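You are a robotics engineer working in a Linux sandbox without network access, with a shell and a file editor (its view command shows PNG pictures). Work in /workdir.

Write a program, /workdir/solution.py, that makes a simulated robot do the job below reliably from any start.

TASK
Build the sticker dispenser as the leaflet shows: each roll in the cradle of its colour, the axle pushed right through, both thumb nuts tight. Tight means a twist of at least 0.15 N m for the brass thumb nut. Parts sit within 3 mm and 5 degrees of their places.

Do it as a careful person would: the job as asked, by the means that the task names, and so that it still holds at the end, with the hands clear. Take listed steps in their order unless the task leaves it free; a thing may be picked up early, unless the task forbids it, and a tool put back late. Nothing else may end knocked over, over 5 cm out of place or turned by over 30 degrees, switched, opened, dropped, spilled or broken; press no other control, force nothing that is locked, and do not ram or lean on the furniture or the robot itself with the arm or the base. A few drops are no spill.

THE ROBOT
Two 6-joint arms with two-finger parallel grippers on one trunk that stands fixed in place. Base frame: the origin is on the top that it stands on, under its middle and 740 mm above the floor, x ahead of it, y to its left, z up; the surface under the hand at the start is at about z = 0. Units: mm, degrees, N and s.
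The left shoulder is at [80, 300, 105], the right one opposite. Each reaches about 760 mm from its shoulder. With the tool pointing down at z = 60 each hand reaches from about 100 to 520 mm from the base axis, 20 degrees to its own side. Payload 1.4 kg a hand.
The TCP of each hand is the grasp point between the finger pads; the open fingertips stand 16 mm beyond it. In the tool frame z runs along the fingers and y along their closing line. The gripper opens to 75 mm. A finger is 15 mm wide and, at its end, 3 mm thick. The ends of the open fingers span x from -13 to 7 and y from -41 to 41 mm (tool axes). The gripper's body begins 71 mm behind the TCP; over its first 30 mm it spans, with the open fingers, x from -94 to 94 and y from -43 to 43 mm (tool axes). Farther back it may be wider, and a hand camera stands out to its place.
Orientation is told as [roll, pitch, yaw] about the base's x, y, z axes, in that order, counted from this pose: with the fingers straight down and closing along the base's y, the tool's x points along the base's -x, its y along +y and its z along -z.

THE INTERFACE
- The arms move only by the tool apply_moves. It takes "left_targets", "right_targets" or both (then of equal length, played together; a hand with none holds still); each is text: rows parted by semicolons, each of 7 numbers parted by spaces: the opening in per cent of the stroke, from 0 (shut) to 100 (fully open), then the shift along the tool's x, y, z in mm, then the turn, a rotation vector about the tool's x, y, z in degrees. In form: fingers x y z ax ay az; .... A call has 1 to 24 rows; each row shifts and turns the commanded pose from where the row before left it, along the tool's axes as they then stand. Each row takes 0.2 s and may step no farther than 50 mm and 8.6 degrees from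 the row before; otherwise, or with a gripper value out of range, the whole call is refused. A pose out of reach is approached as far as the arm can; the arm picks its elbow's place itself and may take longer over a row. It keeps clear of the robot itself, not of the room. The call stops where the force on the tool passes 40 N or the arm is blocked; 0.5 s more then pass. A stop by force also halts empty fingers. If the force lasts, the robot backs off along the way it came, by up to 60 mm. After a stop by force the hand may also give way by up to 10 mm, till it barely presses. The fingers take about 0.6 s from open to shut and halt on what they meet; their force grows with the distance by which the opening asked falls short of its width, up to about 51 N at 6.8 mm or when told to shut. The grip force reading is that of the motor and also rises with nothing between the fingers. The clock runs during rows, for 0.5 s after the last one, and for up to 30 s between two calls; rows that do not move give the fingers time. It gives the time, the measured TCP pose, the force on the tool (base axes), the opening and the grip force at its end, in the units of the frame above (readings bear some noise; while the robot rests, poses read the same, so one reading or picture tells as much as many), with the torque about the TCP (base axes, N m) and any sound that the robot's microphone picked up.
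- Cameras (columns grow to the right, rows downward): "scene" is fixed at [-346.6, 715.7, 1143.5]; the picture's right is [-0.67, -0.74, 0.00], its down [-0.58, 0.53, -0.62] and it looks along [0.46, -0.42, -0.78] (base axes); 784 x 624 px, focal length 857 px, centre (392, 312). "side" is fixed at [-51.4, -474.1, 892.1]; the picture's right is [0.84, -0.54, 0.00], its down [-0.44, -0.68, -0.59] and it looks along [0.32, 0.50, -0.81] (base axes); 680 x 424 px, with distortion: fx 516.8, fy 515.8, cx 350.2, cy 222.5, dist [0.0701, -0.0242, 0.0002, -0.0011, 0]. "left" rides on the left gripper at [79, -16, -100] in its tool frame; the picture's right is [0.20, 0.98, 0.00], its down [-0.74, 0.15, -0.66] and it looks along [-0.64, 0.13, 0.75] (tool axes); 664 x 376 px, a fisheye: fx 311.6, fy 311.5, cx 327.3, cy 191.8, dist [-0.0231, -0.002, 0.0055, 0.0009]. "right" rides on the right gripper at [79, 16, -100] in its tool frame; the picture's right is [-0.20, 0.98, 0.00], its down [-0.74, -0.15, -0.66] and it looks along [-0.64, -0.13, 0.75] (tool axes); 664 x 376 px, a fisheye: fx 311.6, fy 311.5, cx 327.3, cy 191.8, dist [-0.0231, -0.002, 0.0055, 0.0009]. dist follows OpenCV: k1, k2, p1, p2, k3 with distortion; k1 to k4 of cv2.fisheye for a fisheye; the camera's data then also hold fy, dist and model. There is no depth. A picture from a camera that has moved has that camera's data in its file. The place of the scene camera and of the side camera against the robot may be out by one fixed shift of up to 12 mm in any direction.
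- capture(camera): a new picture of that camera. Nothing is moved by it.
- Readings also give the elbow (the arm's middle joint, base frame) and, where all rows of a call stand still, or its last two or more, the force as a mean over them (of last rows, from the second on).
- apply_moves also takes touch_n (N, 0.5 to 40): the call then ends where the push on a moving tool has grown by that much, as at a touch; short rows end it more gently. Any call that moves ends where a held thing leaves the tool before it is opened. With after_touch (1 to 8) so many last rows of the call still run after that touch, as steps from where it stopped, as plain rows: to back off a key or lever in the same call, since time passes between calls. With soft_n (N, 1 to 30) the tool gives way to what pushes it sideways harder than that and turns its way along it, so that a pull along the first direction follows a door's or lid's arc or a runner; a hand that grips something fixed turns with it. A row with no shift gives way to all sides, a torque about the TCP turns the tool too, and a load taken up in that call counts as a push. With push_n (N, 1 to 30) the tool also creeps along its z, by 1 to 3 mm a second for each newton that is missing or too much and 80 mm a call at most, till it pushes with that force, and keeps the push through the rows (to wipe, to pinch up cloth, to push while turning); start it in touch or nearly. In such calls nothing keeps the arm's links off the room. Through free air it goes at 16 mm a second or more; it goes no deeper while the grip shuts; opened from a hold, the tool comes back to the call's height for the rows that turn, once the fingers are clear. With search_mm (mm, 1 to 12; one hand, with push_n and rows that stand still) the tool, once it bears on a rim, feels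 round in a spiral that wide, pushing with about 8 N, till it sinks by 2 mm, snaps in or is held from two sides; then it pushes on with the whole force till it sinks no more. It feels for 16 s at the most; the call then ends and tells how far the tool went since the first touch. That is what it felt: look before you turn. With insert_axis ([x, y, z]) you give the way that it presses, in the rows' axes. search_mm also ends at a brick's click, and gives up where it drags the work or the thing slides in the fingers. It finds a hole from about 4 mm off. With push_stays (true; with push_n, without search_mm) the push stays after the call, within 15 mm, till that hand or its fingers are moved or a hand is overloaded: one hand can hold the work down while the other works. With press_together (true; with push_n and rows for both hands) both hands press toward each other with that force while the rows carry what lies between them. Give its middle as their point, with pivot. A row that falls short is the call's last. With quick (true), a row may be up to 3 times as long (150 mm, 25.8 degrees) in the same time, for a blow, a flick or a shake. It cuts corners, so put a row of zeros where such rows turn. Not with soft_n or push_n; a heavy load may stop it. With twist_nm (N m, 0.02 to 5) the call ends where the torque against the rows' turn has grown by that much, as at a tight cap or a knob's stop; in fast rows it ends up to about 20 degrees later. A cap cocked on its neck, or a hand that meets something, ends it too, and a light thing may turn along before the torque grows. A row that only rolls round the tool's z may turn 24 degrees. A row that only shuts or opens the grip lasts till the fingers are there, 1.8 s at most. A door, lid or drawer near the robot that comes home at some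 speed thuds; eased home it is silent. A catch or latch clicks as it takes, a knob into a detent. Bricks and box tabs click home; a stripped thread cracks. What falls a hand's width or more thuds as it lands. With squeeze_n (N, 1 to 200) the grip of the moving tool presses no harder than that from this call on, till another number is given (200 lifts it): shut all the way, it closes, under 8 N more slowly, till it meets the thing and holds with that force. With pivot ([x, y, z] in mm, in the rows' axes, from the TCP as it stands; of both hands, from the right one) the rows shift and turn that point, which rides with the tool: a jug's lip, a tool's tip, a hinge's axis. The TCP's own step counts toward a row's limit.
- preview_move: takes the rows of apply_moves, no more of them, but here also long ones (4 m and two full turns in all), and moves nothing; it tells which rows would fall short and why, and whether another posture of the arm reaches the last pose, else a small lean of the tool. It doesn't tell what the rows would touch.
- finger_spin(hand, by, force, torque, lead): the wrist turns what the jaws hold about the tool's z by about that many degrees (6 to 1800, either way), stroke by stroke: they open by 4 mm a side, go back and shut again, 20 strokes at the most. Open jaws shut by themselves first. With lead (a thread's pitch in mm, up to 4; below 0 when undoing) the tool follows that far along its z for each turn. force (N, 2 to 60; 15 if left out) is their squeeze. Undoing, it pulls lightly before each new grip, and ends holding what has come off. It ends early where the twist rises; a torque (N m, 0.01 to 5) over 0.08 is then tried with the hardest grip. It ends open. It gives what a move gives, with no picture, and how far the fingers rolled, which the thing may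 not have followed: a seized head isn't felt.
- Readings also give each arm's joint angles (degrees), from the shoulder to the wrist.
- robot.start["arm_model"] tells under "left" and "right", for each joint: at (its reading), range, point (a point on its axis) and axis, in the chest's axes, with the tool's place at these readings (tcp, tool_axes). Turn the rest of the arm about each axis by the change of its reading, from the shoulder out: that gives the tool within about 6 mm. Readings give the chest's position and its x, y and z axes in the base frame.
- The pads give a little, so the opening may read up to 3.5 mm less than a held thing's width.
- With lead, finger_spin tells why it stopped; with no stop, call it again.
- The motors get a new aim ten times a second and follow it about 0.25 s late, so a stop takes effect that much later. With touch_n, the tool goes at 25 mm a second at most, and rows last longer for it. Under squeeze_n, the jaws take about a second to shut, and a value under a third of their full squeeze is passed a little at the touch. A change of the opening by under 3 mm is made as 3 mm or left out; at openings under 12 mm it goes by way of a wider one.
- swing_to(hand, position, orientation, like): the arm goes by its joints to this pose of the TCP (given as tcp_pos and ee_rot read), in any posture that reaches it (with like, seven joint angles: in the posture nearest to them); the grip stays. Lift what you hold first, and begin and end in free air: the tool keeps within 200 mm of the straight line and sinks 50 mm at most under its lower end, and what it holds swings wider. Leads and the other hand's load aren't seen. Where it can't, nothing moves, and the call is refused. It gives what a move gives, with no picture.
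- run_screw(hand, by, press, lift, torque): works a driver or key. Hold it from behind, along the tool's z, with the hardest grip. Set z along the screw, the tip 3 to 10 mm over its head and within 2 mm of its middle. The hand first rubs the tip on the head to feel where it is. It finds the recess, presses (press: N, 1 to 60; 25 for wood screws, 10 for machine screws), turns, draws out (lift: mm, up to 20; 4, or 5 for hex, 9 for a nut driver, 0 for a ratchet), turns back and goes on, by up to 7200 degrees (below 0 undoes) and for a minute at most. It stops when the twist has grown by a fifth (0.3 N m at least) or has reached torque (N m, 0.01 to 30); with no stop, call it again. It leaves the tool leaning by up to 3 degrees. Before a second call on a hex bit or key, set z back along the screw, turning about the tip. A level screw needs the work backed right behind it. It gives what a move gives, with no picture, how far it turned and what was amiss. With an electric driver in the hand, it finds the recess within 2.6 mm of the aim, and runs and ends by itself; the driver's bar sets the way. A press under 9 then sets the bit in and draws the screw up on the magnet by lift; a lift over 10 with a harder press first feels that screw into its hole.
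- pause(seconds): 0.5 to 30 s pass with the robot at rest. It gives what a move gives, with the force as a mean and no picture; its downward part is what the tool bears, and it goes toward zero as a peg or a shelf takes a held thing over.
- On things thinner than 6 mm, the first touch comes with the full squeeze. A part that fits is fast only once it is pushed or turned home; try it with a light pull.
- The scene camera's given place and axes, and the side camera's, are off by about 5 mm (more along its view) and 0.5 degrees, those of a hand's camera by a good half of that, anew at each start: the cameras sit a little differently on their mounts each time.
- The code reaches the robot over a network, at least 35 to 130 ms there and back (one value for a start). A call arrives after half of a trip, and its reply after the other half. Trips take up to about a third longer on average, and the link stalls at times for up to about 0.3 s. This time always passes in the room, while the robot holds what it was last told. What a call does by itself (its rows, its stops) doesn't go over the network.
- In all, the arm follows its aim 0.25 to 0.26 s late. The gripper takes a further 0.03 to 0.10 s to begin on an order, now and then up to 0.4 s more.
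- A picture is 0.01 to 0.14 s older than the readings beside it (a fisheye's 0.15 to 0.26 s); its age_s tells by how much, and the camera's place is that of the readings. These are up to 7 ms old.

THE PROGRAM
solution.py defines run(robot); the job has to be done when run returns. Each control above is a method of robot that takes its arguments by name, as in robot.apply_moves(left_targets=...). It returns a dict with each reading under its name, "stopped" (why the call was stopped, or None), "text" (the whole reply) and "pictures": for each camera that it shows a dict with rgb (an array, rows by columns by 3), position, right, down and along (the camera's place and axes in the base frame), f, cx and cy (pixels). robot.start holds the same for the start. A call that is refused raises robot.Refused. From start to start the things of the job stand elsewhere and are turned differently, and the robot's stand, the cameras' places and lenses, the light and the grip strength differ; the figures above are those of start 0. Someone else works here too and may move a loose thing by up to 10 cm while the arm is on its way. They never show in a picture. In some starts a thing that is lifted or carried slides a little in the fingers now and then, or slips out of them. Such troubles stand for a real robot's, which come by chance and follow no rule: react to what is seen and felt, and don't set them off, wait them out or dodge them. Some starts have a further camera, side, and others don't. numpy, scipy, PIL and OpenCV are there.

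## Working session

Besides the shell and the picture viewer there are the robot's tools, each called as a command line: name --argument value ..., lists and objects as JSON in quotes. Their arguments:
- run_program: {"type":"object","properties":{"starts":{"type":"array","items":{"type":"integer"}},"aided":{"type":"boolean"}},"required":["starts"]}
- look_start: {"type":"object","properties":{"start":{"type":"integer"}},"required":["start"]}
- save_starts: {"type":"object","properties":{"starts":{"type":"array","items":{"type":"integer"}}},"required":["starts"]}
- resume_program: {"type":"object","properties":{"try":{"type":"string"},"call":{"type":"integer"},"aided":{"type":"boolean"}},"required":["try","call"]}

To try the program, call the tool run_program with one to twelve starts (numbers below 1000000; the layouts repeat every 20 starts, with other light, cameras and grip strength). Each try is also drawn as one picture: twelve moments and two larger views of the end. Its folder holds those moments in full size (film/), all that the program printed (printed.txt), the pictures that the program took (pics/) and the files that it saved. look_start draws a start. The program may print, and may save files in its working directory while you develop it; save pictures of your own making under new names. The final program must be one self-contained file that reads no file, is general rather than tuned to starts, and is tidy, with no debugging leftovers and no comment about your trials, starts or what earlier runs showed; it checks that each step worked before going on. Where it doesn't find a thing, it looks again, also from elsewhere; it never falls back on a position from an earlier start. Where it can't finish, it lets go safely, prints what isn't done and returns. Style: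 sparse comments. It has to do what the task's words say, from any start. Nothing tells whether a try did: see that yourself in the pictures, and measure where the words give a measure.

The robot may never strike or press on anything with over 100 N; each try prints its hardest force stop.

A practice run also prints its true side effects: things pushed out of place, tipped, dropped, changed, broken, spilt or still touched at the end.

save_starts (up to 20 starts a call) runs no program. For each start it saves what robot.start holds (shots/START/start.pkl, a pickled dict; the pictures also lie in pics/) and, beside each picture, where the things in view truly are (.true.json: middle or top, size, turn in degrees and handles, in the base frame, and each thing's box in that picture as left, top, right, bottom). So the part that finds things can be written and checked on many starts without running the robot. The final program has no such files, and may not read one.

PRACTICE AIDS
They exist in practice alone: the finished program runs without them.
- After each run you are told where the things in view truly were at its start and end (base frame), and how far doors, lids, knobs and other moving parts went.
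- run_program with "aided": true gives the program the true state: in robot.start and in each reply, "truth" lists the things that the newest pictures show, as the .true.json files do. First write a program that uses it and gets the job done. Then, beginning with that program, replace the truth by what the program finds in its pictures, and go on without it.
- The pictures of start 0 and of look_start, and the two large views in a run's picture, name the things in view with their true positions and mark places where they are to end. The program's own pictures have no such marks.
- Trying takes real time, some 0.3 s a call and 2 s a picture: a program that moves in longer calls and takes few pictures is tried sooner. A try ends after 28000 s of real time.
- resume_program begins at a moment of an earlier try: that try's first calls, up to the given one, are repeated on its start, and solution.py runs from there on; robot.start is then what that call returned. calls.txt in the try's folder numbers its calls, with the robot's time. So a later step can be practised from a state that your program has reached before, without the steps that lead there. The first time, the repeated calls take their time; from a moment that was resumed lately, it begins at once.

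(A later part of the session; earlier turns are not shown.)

run_program --starts '[20,21,22,23,24,25,26,28,32,33,35,36]'

```text
start 20: the program ran to its end; ended at 733 s after 404 calls; force stops 0; side effects: none; picture: runs/016_start20/film.png
truly, at the start (base frame, mm): divider plate middle [340.0, 490.0, 36.0], turned 0.0 degrees; divider plate middle [340.0, 451.0, 36.0], turned 0.0 degrees; divider plate middle [340.0, 412.0, 36.0], turned 0.0 degrees; divider plate middle [340.0, 373.0, 36.0], turned 0.0 degrees; divider plate middle [340.0, 334.0, 36.0], turned 0.0 degrees; divider plate middle [340.0, 295.0, 36.0], turned 0.0 degrees; divider plate middle [340.0, 256.0, 36.0], turned 0.0 degrees; purple sticker roll middle [425.0, -251.0, 40.0], turned 125.0 degrees; yellow sticker roll middle [265.0, -135.0, 40.0], turned -90.0 degrees; green sticker roll middle [404.0, -335.0, 40.0], turned -107.0 degrees; blue sticker roll middle [373.0, -80.0, 40.0], turned -58.0 degrees; red sticker roll middle [215.0, -297.0, 40.0], turned 93.0 degrees; orange sticker roll middle [203.0, -204.0, 40.0], turned 23.0 degrees; steel axle middle [410.0, 80.0, 28.0], turned -90.0 degrees; peel bar middle [200.0, 375.0, 27.0], turned -90.0 degrees; brass thumb nut middle [147.0, -176.0, 18.0], turned -84.0 degrees
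truly, at the end (base frame, mm): divider plate middle [280.0, 179.0, 46.0], turned 0.0 degrees; divider plate middle [279.0, 146.0, 46.0], turned 0.0 degrees; divider plate middle [279.0, 113.0, 46.0], turned 0.0 degrees; divider plate middle [280.0, 82.0, 46.0], turned 0.0 degrees; divider plate middle [279.0, 49.0, 46.0], turned 0.0 degrees; divider plate middle [279.0, 14.0, 46.0], turned 0.0 degrees; divider plate middle [280.0, -19.0, 46.0], turned 0.0 degrees; purple sticker roll middle [279.0, 164.0, 58.0], turned -90.0 degrees; yellow sticker roll middle [281.0, 129.0, 58.0], turned -90.0 degrees; green sticker roll middle [279.0, 98.0, 58.0], turned -90.0 degrees; blue sticker roll middle [279.0, 65.0, 58.0], turned 90.0 degrees; red sticker roll middle [280.0, 31.0, 58.0], turned 87.0 degrees; orange sticker roll middle [279.0, -3.0, 58.0], turned -90.0 degrees; steel axle middle [410.0, 80.0, 28.0], turned -90.0 degrees; peel bar middle [200.0, 375.0, 27.0], turned -90.0 degrees; brass thumb nut middle [147.0, -176.0, 18.0], turned -84.0 degrees

start 21: the program ran to its end; ended at 198 s after 107 calls; force stops 0; side effects: none; picture: runs/016_start21/film.png
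truly, at the start (base frame, mm): divider plate middle [390.0, 490.0, 36.0], turned 0.0 degrees; divider plate middle [390.0, 451.0, 36.0], turned 0.0 degrees; divider plate middle [390.0, 412.0, 36.0], turned 0.0 degrees; divider plate middle [390.0, 373.0, 36.0], turned 0.0 degrees; divider plate middle [390.0, 334.0, 36.0], turned 0.0 degrees; divider plate middle [390.0, 295.0, 36.0], turned 0.0 degrees; divider plate middle [390.0, 256.0, 36.0], turned 0.0 degrees; purple sticker roll middle [482.0, -213.0, 40.0], turned -4.0 degrees; yellow sticker roll middle [315.0, -135.0, 40.0], turned -90.0 degrees; green sticker roll middle [474.0, -317.0, 40.0], turned -177.0 degrees; blue sticker roll middle [366.0, -76.0, 40.0], turned 85.0 degrees; red sticker roll middle [315.0, -305.0, 40.0], turned -90.0 degrees; orange sticker roll middle [322.0, -250.0, 40.0], turned -122.0 degrees; steel axle middle [460.0, 80.0, 28.0], turned -90.0 degrees; peel bar middle [250.0, 375.0, 27.0], turned -90.0 degrees; brass thumb nut middle [230.0, -180.0, 18.0], turned -90.0 degrees
truly, at the end (base frame, mm): divider plate middle [390.0, 490.0, 36.0], turned 0.0 degrees; divider plate middle [390.0, 451.0, 36.0], turned 0.0 degrees; divider plate middle [390.0, 412.0, 36.0], turned 0.0 degrees; divider plate middle [390.0, 373.0, 36.0], turned 0.0 degrees; divider plate middle [390.0, 334.0, 36.0], turned 0.0 degrees; divider plate middle [390.0, 295.0, 36.0], turned 0.0 degrees; divider plate middle [347.0, -43.0, 31.0], turned -2.0 degrees; purple sticker roll middle [482.0, -213.0, 40.0], turned -4.0 degrees; yellow sticker roll middle [315.0, -135.0, 40.0], turned -90.0 degrees; green sticker roll middle [474.0, -317.0, 40.0], turned -177.0 degrees; blue sticker roll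 middle [364.0, -77.0, 40.0], turned 99.0 degrees; red sticker roll middle [315.0, -305.0, 40.0], turned -90.0 degrees; orange sticker roll middle [322.0, -250.0, 40.0], turned -122.0 degrees; steel axle middle [460.0, 80.0, 28.0], turned -90.0 degrees; peel bar middle [250.0, 375.0, 27.0], turned -90.0 degrees; brass thumb nut middle [230.0, -180.0, 18.0], turned -90.0 degrees

start 22: the program ran to its end; ended at 1511 s after 860 calls; force stops 0; side effects: none; picture: runs/016_start22/film.png
truly, at the start (base frame, mm): divider plate middle [390.0, 440.0, 36.0], turned 0.0 degrees; divider plate middle [390.0, 401.0, 36.0], turned 0.0 degrees; divider plate middle [390.0, 362.0, 36.0], turned 0.0 degrees; divider plate middle [390.0, 323.0, 36.0], turned 0.0 degrees; divider plate middle [390.0, 284.0, 36.0], turned 0.0 degrees; divider plate middle [390.0, 245.0, 36.0], turned 0.0 degrees; divider plate middle [390.0, 206.0, 36.0], turned 0.0 degrees; purple sticker roll middle [412.0, -309.0, 40.0], turned 112.0 degrees; yellow sticker roll middle [332.0, -156.0, 40.0], turned -176.0 degrees; green sticker roll middle [425.0, -355.0, 40.0], turned -90.0 degrees; blue sticker roll middle [380.0, -171.0, 40.0], turned 178.0 degrees; red sticker roll middle [352.0, -401.0, 40.0], turned 64.0 degrees; orange sticker roll middle [347.0, -295.0, 40.0], turned -25.0 degrees; steel axle middle [460.0, 30.0, 28.0], turned -90.0 degrees; peel bar middle [250.0, 325.0, 27.0], turned -90.0 degrees; brass thumb nut middle [230.0, -230.0, 18.0], turned -90.0 degrees
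truly, at the end (base frame, mm): divider plate middle [330.0, 131.0, 46.0], turned 0.0 degrees; divider plate middle [330.0, 98.0, 46.0], turned 0.0 degrees; divider plate middle [329.0, 62.0, 46.0], turned 0.0 degrees; divider plate middle [329.0, 29.0, 46.0], turned 0.0 degrees; divider plate middle [329.0, -1.0, 46.0], turned 0.0 degrees; divider plate middle [328.0, -34.0, 46.0], turned 0.0 degrees; divider plate middle [329.0, -67.0, 46.0], turned 0.0 degrees; purple sticker roll middle [331.0, 114.0, 58.0], turned -90.0 degrees; yellow sticker roll middle [329.0, 78.0, 58.0], turned -90.0 degrees; green sticker roll middle [329.0, 46.0, 58.0], turned -90.0 degrees; blue sticker roll middle [329.0, 14.0, 58.0], turned -90.0 degrees; red sticker roll middle [329.0, -17.0, 58.0], turned 91.0 degrees; orange sticker roll middle [329.0, -51.0, 58.0], turned 89.0 degrees; steel axle middle [329.0, 32.0, 57.0], turned -90.0 degrees; peel bar middle [267.0, 30.0, 40.0], turned 90.0 degrees; brass thumb nut middle [266.0, -84.0, 49.0], turned -69.0 degrees

start 23: the program ran to its end; ended at 859 s after 555 calls; force stops 1, the hardest at 40 N; side effects: sd roll3 is still touched; sd roll4 is still touched; sd plate4 is still touched; picture: runs/016_start23/film.png
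truly, at the start (base frame, mm): divider plate middle [340.0, 490.0, 36.0], turned 0.0 degrees; divider plate middle [340.0, 451.0, 36.0], turned 0.0 degrees; divider plate middle [340.0, 412.0, 36.0], turned 0.0 degrees; divider plate middle [340.0, 373.0, 36.0], turned 0.0 degrees; divider plate middle [340.0, 334.0, 36.0], turned 0.0 degrees; divider plate middle [340.0, 295.0, 36.0], turned 0.0 degrees; divider plate middle [340.0, 256.0, 36.0], turned 0.0 degrees; purple sticker roll middle [388.0, -273.0, 40.0], turned -4.0 degrees; yellow sticker roll middle [260.0, -101.0, 40.0], turned 8.0 degrees; green sticker roll middle [398.0, -336.0, 40.0], turned 113.0 degrees; blue sticker roll middle [413.0, -122.0, 40.0], turned -153.0 degrees; red sticker roll middle [308.0, -319.0, 40.0], turned -7.0 degrees; orange sticker roll middle [265.0, -220.0, 40.0], turned -90.0 degrees; steel axle middle [410.0, 80.0, 28.0], turned -90.0 degrees; peel bar middle [200.0, 375.0, 27.0], turned -90.0 degrees; brass thumb nut middle [129.0, -175.0, 11.0], turned -118.0 degrees
truly, at the end (base frame, mm): divider plate middle [280.0, 182.0, 46.0], turned 0.0 degrees; divider plate middle [280.0, 147.0, 46.0], turned 0.0 degrees; divider plate middle [280.0, 116.0, 46.0], turned 0.0 degrees; divider plate middle [281.0, 84.0, 46.0], turned 0.0 degrees; divider plate middle [281.0, 48.0, 46.0], turned 0.0 degrees; divider plate middle [280.0, 15.0, 46.0], turned 0.0 degrees; divider plate middle [281.0, -18.0, 46.0], turned 0.0 degrees; purple sticker roll middle [279.0, 162.0, 58.0], turned 90.0 degrees; yellow sticker roll middle [281.0, 132.0, 58.0], turned -90.0 degrees; green sticker roll middle [281.0, 102.0, 58.0], turned -90.0 degrees; blue sticker roll middle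 [281.0, 70.0, 58.0], turned -92.0 degrees; red sticker roll middle [294.0, 34.0, 74.0], turned 90.0 degrees; orange sticker roll middle [265.0, -220.0, 40.0], turned -90.0 degrees; steel axle middle [410.0, 80.0, 28.0], turned -90.0 degrees; peel bar middle [200.0, 375.0, 27.0], turned -90.0 degrees; brass thumb nut middle [129.0, -175.0, 11.0], turned -115.0 degrees

start 24: the program ran to its end; ended at 861 s after 694 calls; force stops 0; side effects: none; picture: runs/016_start24/film.png
truly, at the start (base frame, mm): divider plate middle [390.0, 540.0, 36.0], turned 0.0 degrees; divider plate middle [390.0, 501.0, 36.0], turned 0.0 degrees; divider plate middle [390.0, 462.0, 36.0], turned 0.0 degrees; divider plate middle [390.0, 423.0, 36.0], turned 0.0 degrees; divider plate middle [390.0, 384.0, 36.0], turned 0.0 degrees; divider plate middle [390.0, 345.0, 36.0], turned 0.0 degrees; divider plate middle [390.0, 306.0, 36.0], turned 0.0 degrees; purple sticker roll middle [474.0, -168.0, 40.0], turned -89.0 degrees; yellow sticker roll middle [315.0, -85.0, 40.0], turned -90.0 degrees; green sticker roll middle [435.0, -288.0, 40.0], turned 98.0 degrees; blue sticker roll middle [412.0, -48.0, 40.0], turned 115.0 degrees; red sticker roll middle [356.0, -264.0, 40.0], turned -167.0 degrees; orange sticker roll middle [315.0, -170.0, 40.0], turned -90.0 degrees; steel axle middle [460.0, 130.0, 28.0], turned -90.0 degrees; peel bar middle [250.0, 425.0, 27.0], turned -90.0 degrees; brass thumb nut middle [176.0, -127.0, 6.0], turned 29.0 degrees
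truly, at the end (base frame, mm): divider plate middle [330.0, 228.0, 46.0], turned 0.0 degrees; divider plate middle [330.0, 196.0, 46.0], turned 0.0 degrees; divider plate middle [330.0, 163.0, 46.0], turned 0.0 degrees; divider plate middle [330.0, 130.0, 46.0], turned 0.0 degrees; divider plate middle [330.0, 97.0, 46.0], turned 0.0 degrees; divider plate middle [330.0, 63.0, 46.0], turned 0.0 degrees; divider plate middle [331.0, 28.0, 46.0], turned 0.0 degrees; purple sticker roll middle [330.0, 212.0, 58.0], turned -90.0 degrees; yellow sticker roll middle [330.0, 44.0, 58.0], turned -90.0 degrees; green sticker roll middle [435.0, -288.0, 40.0], turned 98.0 degrees; blue sticker roll middle [412.0, -48.0, 40.0], turned 115.0 degrees; red sticker roll middle [356.0, -264.0, 40.0], turned -167.0 degrees; orange sticker roll middle [315.0, -170.0, 40.0], turned -90.0 degrees; steel axle middle [460.0, 130.0, 28.0], turned -90.0 degrees; peel bar middle [250.0, 425.0, 27.0], turned -90.0 degrees; brass thumb nut middle [176.0, -127.0, 6.0], turned 29.0 degrees

start 25: the program ran to its end; ended at 1006 s after 646 calls; force stops 0; side effects: none; picture: runs/016_start25/film.png
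truly, at the start (base frame, mm): divider plate middle [390.0, 540.0, 36.0], turned 0.0 degrees; divider plate middle [390.0, 501.0, 36.0], turned 0.0 degrees; divider plate middle [390.0, 462.0, 36.0], turned 0.0 degrees; divider plate middle [390.0, 423.0, 36.0], turned 0.0 degrees; divider plate middle [390.0, 384.0, 36.0], turned 0.0 degrees; divider plate middle [390.0, 345.0, 36.0], turned 0.0 degrees; divider plate middle [390.0, 306.0, 36.0], turned 0.0 degrees; purple sticker roll middle [431.0, -205.0, 40.0], turned 71.0 degrees; yellow sticker roll middle [315.0, -85.0, 40.0], turned -90.0 degrees; green sticker roll middle [391.0, -293.0, 40.0], turned 123.0 degrees; blue sticker roll middle [437.0, -56.0, 40.0], turned -24.0 degrees; red sticker roll middle [270.0, -284.0, 40.0], turned -17.0 degrees; orange sticker roll middle [325.0, -225.0, 40.0], turned -1.0 degrees; steel axle middle [460.0, 130.0, 28.0], turned -90.0 degrees; peel bar middle [250.0, 425.0, 27.0], turned -90.0 degrees; brass thumb nut middle [230.0, -130.0, 18.0], turned -90.0 degrees
truly, at the end (base frame, mm): divider plate middle [330.0, 232.0, 46.0], turned 0.0 degrees; divider plate middle [330.0, 199.0, 46.0], turned 0.0 degrees; divider plate middle [330.0, 163.0, 46.0], turned 0.0 degrees; divider plate middle [330.0, 130.0, 46.0], turned 0.0 degrees; divider plate middle [330.0, 100.0, 46.0], turned 0.0 degrees; divider plate middle [330.0, 64.0, 46.0], turned 0.0 degrees; divider plate middle [330.0, 31.0, 46.0], turned 0.0 degrees; purple sticker roll middle [330.0, 217.0, 58.0], turned 90.0 degrees; yellow sticker roll middle [331.0, 176.0, 58.0], turned -89.0 degrees; green sticker roll middle [330.0, 147.0, 58.0], turned -91.0 degrees; blue sticker roll middle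 [330.0, 117.0, 58.0], turned -90.0 degrees; red sticker roll middle [331.0, 81.0, 58.0], turned 90.0 degrees; orange sticker roll middle [329.0, 48.0, 58.0], turned 90.0 degrees; steel axle middle [460.0, 130.0, 28.0], turned -90.0 degrees; peel bar middle [250.0, 425.0, 27.0], turned -90.0 degrees; brass thumb nut middle [230.0, -130.0, 18.0], turned -90.0 degrees

start 26: the program ran to its end; ended at 2063 s after 1122 calls; force stops 0; side effects: none; picture: runs/016_start26/film.png
truly, at the start (base frame, mm): divider plate middle [390.0, 390.0, 36.0], turned 0.0 degrees; divider plate middle [390.0, 351.0, 36.0], turned 0.0 degrees; divider plate middle [390.0, 312.0, 36.0], turned 0.0 degrees; divider plate middle [390.0, 273.0, 36.0], turned 0.0 degrees; divider plate middle [390.0, 234.0, 36.0], turned 0.0 degrees; divider plate middle [390.0, 195.0, 36.0], turned 0.0 degrees; divider plate middle [390.0, 156.0, 36.0], turned 0.0 degrees; purple sticker roll middle [461.0, -348.0, 40.0], turned 33.0 degrees; yellow sticker roll middle [315.0, -235.0, 40.0], turned -90.0 degrees; green sticker roll middle [437.0, -435.0, 40.0], turned -146.0 degrees; blue sticker roll middle [481.0, -231.0, 40.0], turned 104.0 degrees; red sticker roll middle [311.0, -435.0, 40.0], turned -138.0 degrees; orange sticker roll middle [296.0, -365.0, 40.0], turned 80.0 degrees; steel axle middle [460.0, -20.0, 28.0], turned -90.0 degrees; peel bar middle [250.0, 275.0, 27.0], turned -90.0 degrees; brass thumb nut middle [246.0, -281.0, 18.0], turned 36.0 degrees
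truly, at the end (base frame, mm): divider plate middle [330.0, 78.0, 46.0], turned -2.0 degrees; divider plate middle [329.0, 47.0, 46.0], turned -2.0 degrees; divider plate middle [327.0, 14.0, 46.0], turned -2.0 degrees; divider plate middle [326.0, -19.0, 46.0], turned -2.0 degrees; divider plate middle [325.0, -52.0, 46.0], turned -2.0 degrees; divider plate middle [324.0, -83.0, 46.0], turned -2.0 degrees; divider plate middle [322.0, -121.0, 46.0], turned -2.0 degrees; purple sticker roll middle [329.0, 64.0, 58.0], turned 88.0 degrees; yellow sticker roll middle [329.0, 31.0, 58.0], turned -92.0 degrees; green sticker roll middle [328.0, -2.0, 58.0], turned -92.0 degrees; blue sticker roll middle [326.0, -35.0, 58.0], turned -92.0 degrees; red sticker roll middle [325.0, -65.0, 58.0], turned -92.0 degrees; orange sticker roll middle [324.0, -106.0, 58.0], turned -93.0 degrees; steel axle middle [325.0, -24.0, 57.0], turned -92.0 degrees; peel bar middle [264.0, -17.0, 40.0], turned -93.0 degrees; brass thumb nut middle [269.0, 97.0, 49.0], turned 67.0 degrees

start 28: the program ran to its end; ended at 539 s after 335 calls; force stops 0; side effects: none; picture: runs/016_start28/film.png
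truly, at the start (base frame, mm): divider plate middle [390.0, 590.0, 36.0], turned 0.0 degrees; divider plate middle [390.0, 551.0, 36.0], turned 0.0 degrees; divider plate middle [390.0, 512.0, 36.0], turned 0.0 degrees; divider plate middle [390.0, 473.0, 36.0], turned 0.0 degrees; divider plate middle [390.0, 434.0, 36.0], turned 0.0 degrees; divider plate middle [390.0, 395.0, 36.0], turned 0.0 degrees; divider plate middle [390.0, 356.0, 36.0], turned 0.0 degrees; purple sticker roll middle [464.0, -102.0, 40.0], turned 63.0 degrees; yellow sticker roll middle [353.0, -20.0, 40.0], turned -173.0 degrees; green sticker roll middle [447.0, -167.0, 40.0], turned 57.0 degrees; blue sticker roll middle [481.0, 2.0, 40.0], turned -101.0 degrees; red sticker roll middle [315.0, -205.0, 40.0], turned -90.0 degrees; orange sticker roll middle [315.0, -120.0, 40.0], turned -90.0 degrees; steel axle middle [460.0, 180.0, 28.0], turned -90.0 degrees; peel bar middle [250.0, 475.0, 27.0], turned -90.0 degrees; brass thumb nut middle [230.0, -80.0, 18.0], turned -90.0 degrees
truly, at the end (base frame, mm): divider plate middle [330.0, 279.0, 46.0], turned 0.0 degrees; divider plate middle [330.0, 246.0, 46.0], turned 0.0 degrees; divider plate middle [330.0, 213.0, 46.0], turned 0.0 degrees; divider plate middle [330.0, 180.0, 46.0], turned 0.0 degrees; divider plate middle [330.0, 147.0, 46.0], turned 0.0 degrees; divider plate middle [330.0, 114.0, 46.0], turned 0.0 degrees; divider plate middle [330.0, 79.0, 46.0], turned 0.0 degrees; purple sticker roll middle [331.0, 262.0, 58.0], turned 90.0 degrees; yellow sticker roll middle [330.0, 229.0, 58.0], turned 90.0 degrees; green sticker roll middle [329.0, 197.0, 58.0], turned -90.0 degrees; blue sticker roll middle [331.0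, 163.0, 58.0], turned -90.0 degrees; red sticker roll middle [330.0, 132.0, 58.0], turned -91.0 degrees; orange sticker roll middle [329.0, 97.0, 58.0], turned -91.0 degrees; steel axle middle [331.0, -52.0, 28.0], turned -89.0 degrees; peel bar middle [250.0, 475.0, 27.0], turned -90.0 degrees; brass thumb nut middle [230.0, -80.0, 18.0], turned -90.0 degrees

start 32: the program ran to its end; ended at 654 s after 407 calls; force stops 0; side effects: none; picture: runs/016_start32/film.png
truly, at the start (base frame, mm): divider plate middle [390.0, 590.0, 36.0], turned 0.0 degrees; divider plate middle [390.0, 551.0, 36.0], turned 0.0 degrees; divider plate middle [390.0, 512.0, 36.0], turned 0.0 degrees; divider plate middle [390.0, 473.0, 36.0], turned 0.0 degrees; divider plate middle [390.0, 434.0, 36.0], turned 0.0 degrees; divider plate middle [390.0, 395.0, 36.0], turned 0.0 degrees; divider plate middle [390.0, 356.0, 36.0], turned 0.0 degrees; purple sticker roll middle [425.0, -120.0, 40.0], turned -90.0 degrees; yellow sticker roll middle [315.0, -35.0, 40.0], turned -90.0 degrees; green sticker roll middle [425.0, -205.0, 40.0], turned -90.0 degrees; blue sticker roll middle [453.0, 28.0, 40.0], turned 88.0 degrees; red sticker roll middle [350.0, -235.0, 40.0], turned 30.0 degrees; orange sticker roll middle [272.0, -124.0, 40.0], turned 167.0 degrees; steel axle middle [460.0, 180.0, 28.0], turned -90.0 degrees; peel bar middle [250.0, 475.0, 27.0], turned -90.0 degrees; brass thumb nut middle [230.0, -80.0, 18.0], turned -90.0 degrees
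truly, at the end (base frame, mm): divider plate middle [330.0, 279.0, 46.0], turned 0.0 degrees; divider plate middle [331.0, 246.0, 46.0], turned 0.0 degrees; divider plate middle [330.0, 213.0, 46.0], turned 0.0 degrees; divider plate middle [330.0, 180.0, 46.0], turned 0.0 degrees; divider plate middle [330.0, 147.0, 46.0], turned 0.0 degrees; divider plate middle [330.0, 114.0, 46.0], turned 0.0 degrees; divider plate middle [330.0, 81.0, 46.0], turned 0.0 degrees; purple sticker roll middle [330.0, 262.0, 58.0], turned -90.0 degrees; yellow sticker roll middle [329.0, 230.0, 58.0], turned -90.0 degrees; green sticker roll middle [329.0, 196.0, 58.0], turned 90.0 degrees; blue sticker roll middle [329.0, 163.0, 58.0], turned 90.0 degrees; red sticker roll middle [329.0, 132.0, 58.0], turned 90.0 degrees; orange sticker roll middle [330.0, 96.0, 58.0], turned 91.0 degrees; steel axle middle [330.0, -52.0, 27.0], turned -90.0 degrees; peel bar middle [250.0, 475.0, 27.0], turned -90.0 degrees; brass thumb nut middle [230.0, -80.0, 18.0], turned -90.0 degrees

start 33: the program ran to its end; ended at 1069 s after 658 calls; force stops 0; side effects: sd plate6 is still touched; sd axle is still touched; picture: runs/016_start33/film.png
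truly, at the start (base frame, mm): divider plate middle [340.0, 540.0, 36.0], turned 0.0 degrees; divider plate middle [340.0, 501.0, 36.0], turned 0.0 degrees; divider plate middle [340.0, 462.0, 36.0], turned 0.0 degrees; divider plate middle [340.0, 423.0, 36.0], turned 0.0 degrees; divider plate middle [340.0, 384.0, 36.0], turned 0.0 degrees; divider plate middle [340.0, 345.0, 36.0], turned 0.0 degrees; divider plate middle [340.0, 306.0, 36.0], turned 0.0 degrees; purple sticker roll middle [382.0, -210.0, 40.0], turned 81.0 degrees; yellow sticker roll middle [265.0, -85.0, 40.0], turned -90.0 degrees; green sticker roll middle [342.0, -294.0, 40.0], turned -149.0 degrees; blue sticker roll middle [381.0, -39.0, 40.0], turned -93.0 degrees; red sticker roll middle [246.0, -295.0, 40.0], turned -41.0 degrees; orange sticker roll middle [262.0, -149.0, 40.0], turned -109.0 degrees; steel axle middle [410.0, 130.0, 28.0], turned -90.0 degrees; peel bar middle [200.0, 425.0, 27.0], turned -90.0 degrees; brass thumb nut middle [180.0, -130.0, 18.0], turned -90.0 degrees
truly, at the end (base frame, mm): divider plate middle [280.0, 228.0, 46.0], turned 0.0 degrees; divider plate middle [335.0, 111.0, 28.0], turned -6.0 degrees; divider plate middle [291.0, 8.0, 27.0], turned 0.0 degrees; divider plate middle [268.0, -24.0, 36.0], turned -3.0 degrees; divider plate middle [264.0, -49.0, 36.0], turned -3.0 degrees; divider plate middle [259.0, -91.0, 35.0], turned -1.0 degrees; divider plate middle [255.0, -118.0, 35.0], turned -1.0 degrees; purple sticker roll middle [281.0, 210.0, 58.0], turned 90.0 degrees; yellow sticker roll middle [378.0, 27.0, 23.0], turned 9.0 degrees; green sticker roll middle [266.0, -12.0, 51.0], turned -93.0 degrees; blue sticker roll middle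 [263.0, -37.0, 41.0], turned -93.0 degrees; red sticker roll middle [260.0, -64.0, 40.0], turned 87.0 degrees; orange sticker roll middle [257.0, -101.0, 42.0], turned -91.0 degrees; steel axle middle [266.0, -41.0, 47.0], turned -99.0 degrees; peel bar middle [200.0, 425.0, 27.0], turned -90.0 degrees; brass thumb nut middle [180.0, -130.0, 18.0], turned -90.0 degrees

start 35: the program ran to its end; ended at 772 s after 430 calls; force stops 0; side effects: none; picture: runs/016_start35/film.png
truly, at the start (base frame, mm): divider plate middle [340.0, 440.0, 36.0], turned 0.0 degrees; divider plate middle [340.0, 401.0, 36.0], turned 0.0 degrees; divider plate middle [340.0, 362.0, 36.0], turned 0.0 degrees; divider plate middle [340.0, 323.0, 36.0], turned 0.0 degrees; divider plate middle [340.0, 284.0, 36.0], turned 0.0 degrees; divider plate middle [340.0, 245.0, 36.0], turned 0.0 degrees; divider plate middle [340.0, 206.0, 36.0], turned 0.0 degrees; purple sticker roll middle [396.0, -245.0, 40.0], turned -90.0 degrees; yellow sticker roll middle [265.0, -185.0, 40.0], turned -90.0 degrees; green sticker roll middle [338.0, -376.0, 40.0], turned 6.0 degrees; blue sticker roll middle [369.0, -133.0, 40.0], turned -75.0 degrees; red sticker roll middle [262.0, -375.0, 40.0], turned 137.0 degrees; orange sticker roll middle [283.0, -305.0, 40.0], turned -136.0 degrees; steel axle middle [410.0, 30.0, 28.0], turned -90.0 degrees; peel bar middle [200.0, 325.0, 27.0], turned -90.0 degrees; brass thumb nut middle [125.0, -227.0, 6.0], turned 174.0 degrees
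truly, at the end (base frame, mm): divider plate middle [279.0, 129.0, 46.0], turned 0.0 degrees; divider plate middle [279.0, 98.0, 46.0], turned 0.0 degrees; divider plate middle [279.0, 63.0, 46.0], turned 0.0 degrees; divider plate middle [280.0, 30.0, 46.0], turned 0.0 degrees; divider plate middle [279.0, -1.0, 46.0], turned 0.0 degrees; divider plate middle [280.0, -36.0, 46.0], turned 0.0 degrees; divider plate middle [280.0, -69.0, 46.0], turned 0.0 degrees; purple sticker roll middle [279.0, 114.0, 58.0], turned -90.0 degrees; yellow sticker roll middle [280.0, 80.0, 58.0], turned -90.0 degrees; green sticker roll middle [279.0, 48.0, 58.0], turned 90.0 degrees; blue sticker roll middle [279.0, 15.0, 58.0], turned -90.0 degrees; red sticker roll middle [280.0, -18.0, 58.0], turned -90.0 degrees; orange sticker roll middle [280.0, -52.0, 58.0], turned -90.0 degrees; steel axle middle [410.0, 30.0, 28.0], turned -90.0 degrees; peel bar middle [200.0, 325.0, 27.0], turned -90.0 degrees; brass thumb nut middle [125.0, -227.0, 6.0], turned 174.0 degrees

start 36: the program ran to its end; ended at 759 s after 440 calls; force stops 0; side effects: none; picture: runs/016_start36/film.png
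truly, at the start (base frame, mm): divider plate middle [390.0, 340.0, 36.0], turned 0.0 degrees; divider plate middle [390.0, 301.0, 36.0], turned 0.0 degrees; divider plate middle [390.0, 262.0, 36.0], turned 0.0 degrees; divider plate middle [390.0, 223.0, 36.0], turned 0.0 degrees; divider plate middle [390.0, 184.0, 36.0], turned 0.0 degrees; divider plate middle [390.0, 145.0, 36.0], turned 0.0 degrees; divider plate middle [390.0, 106.0, 36.0], turned 0.0 degrees; purple sticker roll middle [446.0, -399.0, 40.0], turned -126.0 degrees; yellow sticker roll middle [313.0, -267.0, 40.0], turned -77.0 degrees; green sticker roll middle [425.0, -455.0, 40.0], turned -90.0 degrees; blue sticker roll middle [412.0, -259.0, 40.0], turned -81.0 degrees; red sticker roll middle [360.0, -488.0, 40.0], turned 159.0 degrees; orange sticker roll middle [344.0, -412.0, 40.0], turned -6.0 degrees; steel axle middle [460.0, -70.0, 28.0], turned -90.0 degrees; peel bar middle [250.0, 225.0, 27.0], turned -90.0 degrees; brass thumb nut middle [230.0, -330.0, 18.0], turned -90.0 degrees
truly, at the end (base frame, mm): divider plate middle [330.0, 29.0, 46.0], turned 0.0 degrees; divider plate middle [330.0, -6.0, 46.0], turned 0.0 degrees; divider plate middle [330.0, -37.0, 46.0], turned 0.0 degrees; divider plate middle [330.0, -67.0, 46.0], turned 0.0 degrees; divider plate middle [330.0, -103.0, 46.0], turned 0.0 degrees; divider plate middle [330.0, -136.0, 46.0], turned 0.0 degrees; divider plate middle [330.0, -169.0, 46.0], turned 0.0 degrees; purple sticker roll middle [329.0, 11.0, 58.0], turned -91.0 degrees; yellow sticker roll middle [329.0, -21.0, 58.0], turned 90.0 degrees; green sticker roll middle [329.0, -52.0, 58.0], turned -90.0 degrees; blue sticker roll middle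 [330.0, -86.0, 58.0], turned 90.0 degrees; red sticker roll middle [331.0, -118.0, 58.0], turned -90.0 degrees; orange sticker roll middle [331.0, -153.0, 58.0], turned -90.0 degrees; steel axle middle [460.0, -70.0, 28.0], turned -90.0 degrees; peel bar middle [250.0, 225.0, 27.0], turned -90.0 degrees; brass thumb nut middle [230.0, -330.0, 18.0], turned -90.0 degrees
```

```bash
cd /workdir; for s in 20 21 22 23 24 25 26 28 32 33 35 36; do echo "=== $s"; grep -E "^Trying|^Stopped|Traceback|Error|^REVIEW|^The disp|^real|REPLY" runs/016_start$s/printed.txt | cut -c1-150 | uniq -c | head -16; done
```

```text
=== 20
      2 REVIEW True
      7 Trying again: the axle is not where it was.
      1 Stopped: the axle could not be put in its place. Not done: axle, peel bar, thumb nut 1, thumb nut 2.
      1 real 776s cpu 85s pics 97
=== 21
      2 Trying again: the plate 1 has moved.
      1 Trying again: the plate 1 is not where it was.
      4 Trying again: no hand can bring the plate 1 to its place.
      1 Stopped: the plate 1 could not be put in its place. Not done: plate 1, plate 2, plate 3, plate 4, plate 5, plate 6, plate 7, purple roll, yellow roll,
      1 real 301s cpu 41s pics 29
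=== 22
      1 REVIEW True
      2 REVIEW False
      1 REVIEW True
      1     REPLY stopped in row 6 (right hand): the held thing left the tool; the commanded pose is now the measured one ['stopped in row 6 (right hand): the
      1 Trying again: the right arm halted: stopped in row 6 (right hand): the held thing left the tool; the commanded pose is now the measured one.
      1     REPLY stopped in row 9 (right hand): the held thing left the tool; the commanded pose is now the measured one ['stopped in row 9 (right hand): the
      1 Trying again: the right arm halted: stopped in row 9 (right hand): the held thing left the tool; the commanded pose is now the measured one.
      1     REPLY stopped in row 7 (right hand): the held thing left the tool; the commanded pose is now the measured one ['stopped in row 7 (right hand): the
      1 Trying again: the right arm halted: stopped in row 7 (right hand): the held thing left the tool; the commanded pose is now the measured one.
      1     REPLY None ["right hand out of reach, approached as far as the arm can: row 1 (row 1: the arm can't take that pose from this posture; short by 0.0
      1 Trying again: the right arm halted: out of reach.
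      1     REPLY stopped in row 13 (right hand): the held thing left the tool; the commanded pose is now the measured one ['stopped in row 13 (right hand): t
      1 Trying again: the right arm halted: stopped in row 13 (right hand): the held thing left the tool; the commanded pose is now the measured one.
      1     REPLY stopped in row 13 (right hand): the held thing left the tool; the commanded pose is now the measured one ['stopped in row 13 (right hand): t
      1 Trying again: the right arm halted: stopped in row 13 (right hand): the held thing left the tool; the commanded pose is now the measured one.
      1     REPLY stopped in row 14 (right hand): the held thing left the tool; the commanded pose is now the measured one ['stopped in row 14 (right hand): t
=== 23
      1 REVIEW True
      1 Trying again: the green roll does not sit down.
      1 Trying again: the green roll has moved.
      1 Trying again: the green roll has tipped in the fingers.
      1     REPLY None ['right hand out of reach, approached as far as the arm can: row 3 (row 3: the arm would meet the other arm; short by 19.0 mm and 4.0 d
      1 Trying again: the right arm halted: out of reach.
      1     REPLY None ['right hand out of reach, approached as far as the arm can: row 3 (row 3: the arm would meet the other arm; short by 4.0 mm and 1.0 de
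      1 Trying again: the right arm halted: out of reach.
      1     REPLY None ['right hand out of reach, approached as far as the arm can: row 3 (row 3: the arm would meet the other arm; short by 9.0 mm and 2.0 de
      1 Trying again: the right arm halted: out of reach.
      1     REPLY None ['right hand out of reach, approached as far as the arm can: row 1 (row 1: the arm would meet the other arm; short by 20.0 mm and 5.0 d
      1 Trying again: the right arm halted: out of reach.
      1     REPLY stopped in row 4 (right hand): the arm was blocked (forearm on the other arm); the commanded pose is now the measured one ['right hand out o
      1 Trying again: the right arm halted: stopped in row 4 (right hand): the arm was blocked (forearm on the other arm); the commanded pose is now the measu
      1     REPLY stopped in row 8 (right hand): the force on the tool passed its limit at 40 N (the readings are from after the stop); the commanded pose is 
      1 Trying again: the right arm halted: stopped in row 8 (right hand): the force on the tool passed its limit at 40 N (the readings are from after the sto
=== 24
      1 REVIEW True
      7 Trying again: the yellow roll does not sit down.
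      1 Stopped: the yellow roll could not be put in its place. Not done: yellow roll, green roll, blue roll, red roll, orange roll, axle, peel bar, thumb nut
      1 real 1369s cpu 172s pics 330
=== 25
      1 REVIEW True
      1 Trying again: the blue roll has tipped in the fingers.
      1 REVIEW False
      1 Trying again: the purple roll has tipped in the fingers.
      3 Trying again: there is no place to put the purple roll aside.
      2 Trying again: the purple roll does not sit down.
      1 Trying again: there is no place to put the purple roll aside.
      1 Stopped: the purple roll could not be put in its place. Not done: purple roll, yellow roll, blue roll, axle, peel bar, thumb nut 1, thumb nut 2.
      1 real 1316s cpu 124s pics 218
=== 26
      2 REVIEW True
      1 Trying again: the thumb nut 1 is not tight yet.
      1     REPLY stopped in row 6 (right hand): the held thing left the tool; the commanded pose is now the measured one ['stopped in row 6 (right hand): the
      1 Trying again: the right arm halted: stopped in row 6 (right hand): the held thing left the tool; the commanded pose is now the measured one.
      1 Trying again: the thumb nut 2 is not tight yet.
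      1 Trying again: the thumb nut 2 is not on its stud.
      1     REPLY stopped in row 13 (right hand): the held thing left the tool; the commanded pose is now the measured one ['stopped in row 13 (right hand): t
      1 Trying again: the right arm halted: stopped in row 13 (right hand): the held thing left the tool; the commanded pose is now the measured one.
      1     REPLY stopped in row 24 (right hand): the held thing left the tool; the commanded pose is now the measured one ['stopped in row 24 (right hand): t
      1 Trying again: the right arm halted: stopped in row 24 (right hand): the held thing left the tool; the commanded pose is now the measured one.
      1 Trying again: the thumb nut 2 is not on its stud.
      1     REPLY None ["right hand out of reach, approached as far as the arm can: row 1 (row 1: the arm can't take that pose from this posture; short by 0.0
      1 Trying again: the right arm halted: out of reach.
      1 Stopped: the thumb nut 2 could not be put in its place. Not done: thumb nut 2.
      1 real 2647s cpu 115s pics 214
=== 28
      2 REVIEW True
      1     REPLY None ['right hand out of reach, approached as far as the arm can: row 5 (row 5: the arm would meet the other arm; short by 10.0 mm and 3.0 d
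      1     REPLY None ['left hand out of reach, approached as far as the arm can: row 1 (row 1: the arm would meet the other arm; short by 11.0 mm and 2.0 de
      1 Trying again: the left arm halted: out of reach.
      1     REPLY None ['left hand out of reach, approached as far as the arm can: row 1 (row 1: the arm would meet the other arm; short by 5.0 mm and 0.0 deg
      1 Trying again: the left arm halted: out of reach.
      1     REPLY None ['left hand out of reach, approached as far as the arm can: row 1 (row 1: the arm would meet the other arm; short by 4.0 mm and 0.0 deg
      1 Trying again: the left arm halted: out of reach.
      1     REPLY None ['left hand out of reach, approached as far as the arm can: row 1 (row 1: the arm would meet the other arm; short by 5.0 mm and 0.0 deg
      1 Trying again: the left arm halted: out of reach.
      1     REPLY None ['left hand out of reach, approached as far as the arm can: row 1 (row 1: the arm would meet the other arm; short by 5.0 mm and 0.0 deg
      1 Trying again: the left arm halted: out of reach.
      1     REPLY None ['left hand out of reach, approached as far as the arm can: row 1 (row 1: the arm would meet the other arm; short by 4.0 mm and 0.0 deg
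      1 Trying again: the left arm halted: out of reach.
      1     REPLY None ['left hand out of reach, approached as far as the arm can: row 1 (row 1: the arm would meet the other arm; short by 4.0 mm and 0.0 deg
      1 Trying again: the left arm halted: out of reach.
=== 32
      1 REVIEW True
      1 Trying again: the green roll has tipped in the fingers.
      1 REVIEW False
      1 REVIEW True
      1     REPLY None ['right hand out of reach, approached as far as the arm can: row 12 (row 12: the arm would meet the other arm; short by 15.0 mm and 4.0
      1     REPLY None ['left hand out of reach, approached as far as the arm can: row 1 (row 1: the arm would meet the other arm; short by 5.0 mm and 1.0 deg
      1 Trying again: the left arm halted: out of reach.
      1     REPLY None ['left hand out of reach, approached as far as the arm can: row 1 (row 1: the arm would meet the other arm; short by 6.0 mm and 0.0 deg
      1 Trying again: the left arm halted: out of reach.
      1     REPLY None ['left hand out of reach, approached as far as the arm can: row 1 (row 1: the arm would meet the other arm; short by 6.0 mm and 0.0 deg
      1 Trying again: the left arm halted: out of reach.
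      1     REPLY None ['left hand out of reach, approached as far as the arm can: row 1 (row 1: the arm would meet the other arm; short by 5.0 mm and 0.0 deg
      1 Trying again: the left arm halted: out of reach.
      1     REPLY None ['left hand out of reach, approached as far as the arm can: row 1 (row 1: the arm would meet the other arm; short by 5.0 mm and 0.0 deg
      1 Trying again: the left arm halted: out of reach.
      1     REPLY None ['left hand out of reach, approached as far as the arm can: row 1 (row 1: the arm would meet the other arm; short by 6.0 mm and 0.0 deg
=== 33
      1 REVIEW True
      2 REVIEW False
      1 REVIEW True
      1 Trying again: the axle does not go through the plates.
      6 Trying again: there is no free way for the left arm.
      1 Stopped: the axle could not be put in its place. Not done: axle, peel bar, thumb nut 1, thumb nut 2.
      1 real 1936s cpu 136s pics 205
=== 35
      2 REVIEW False
      2 REVIEW True
      7 Trying again: the axle is not where it was.
      1 Stopped: the axle could not be put in its place. Not done: axle, peel bar, thumb nut 1, thumb nut 2.
      1 real 821s cpu 97s pics 108
=== 36
      1 REVIEW True
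      1 Trying again: the yellow roll does not sit down.
      1     REPLY stopped in row 3 (right hand): the held thing left the tool; the commanded pose is now the measured one ['stopped in row 3 (right hand): the
      1 Trying again: the orange roll slipped out.
      3 REVIEW False
      1 Stopped: some parts do not stay in their places. Not done: purple roll, axle, peel bar, thumb nut 1, thumb nut 2.
      1 real 887s cpu 86s pics 132
```

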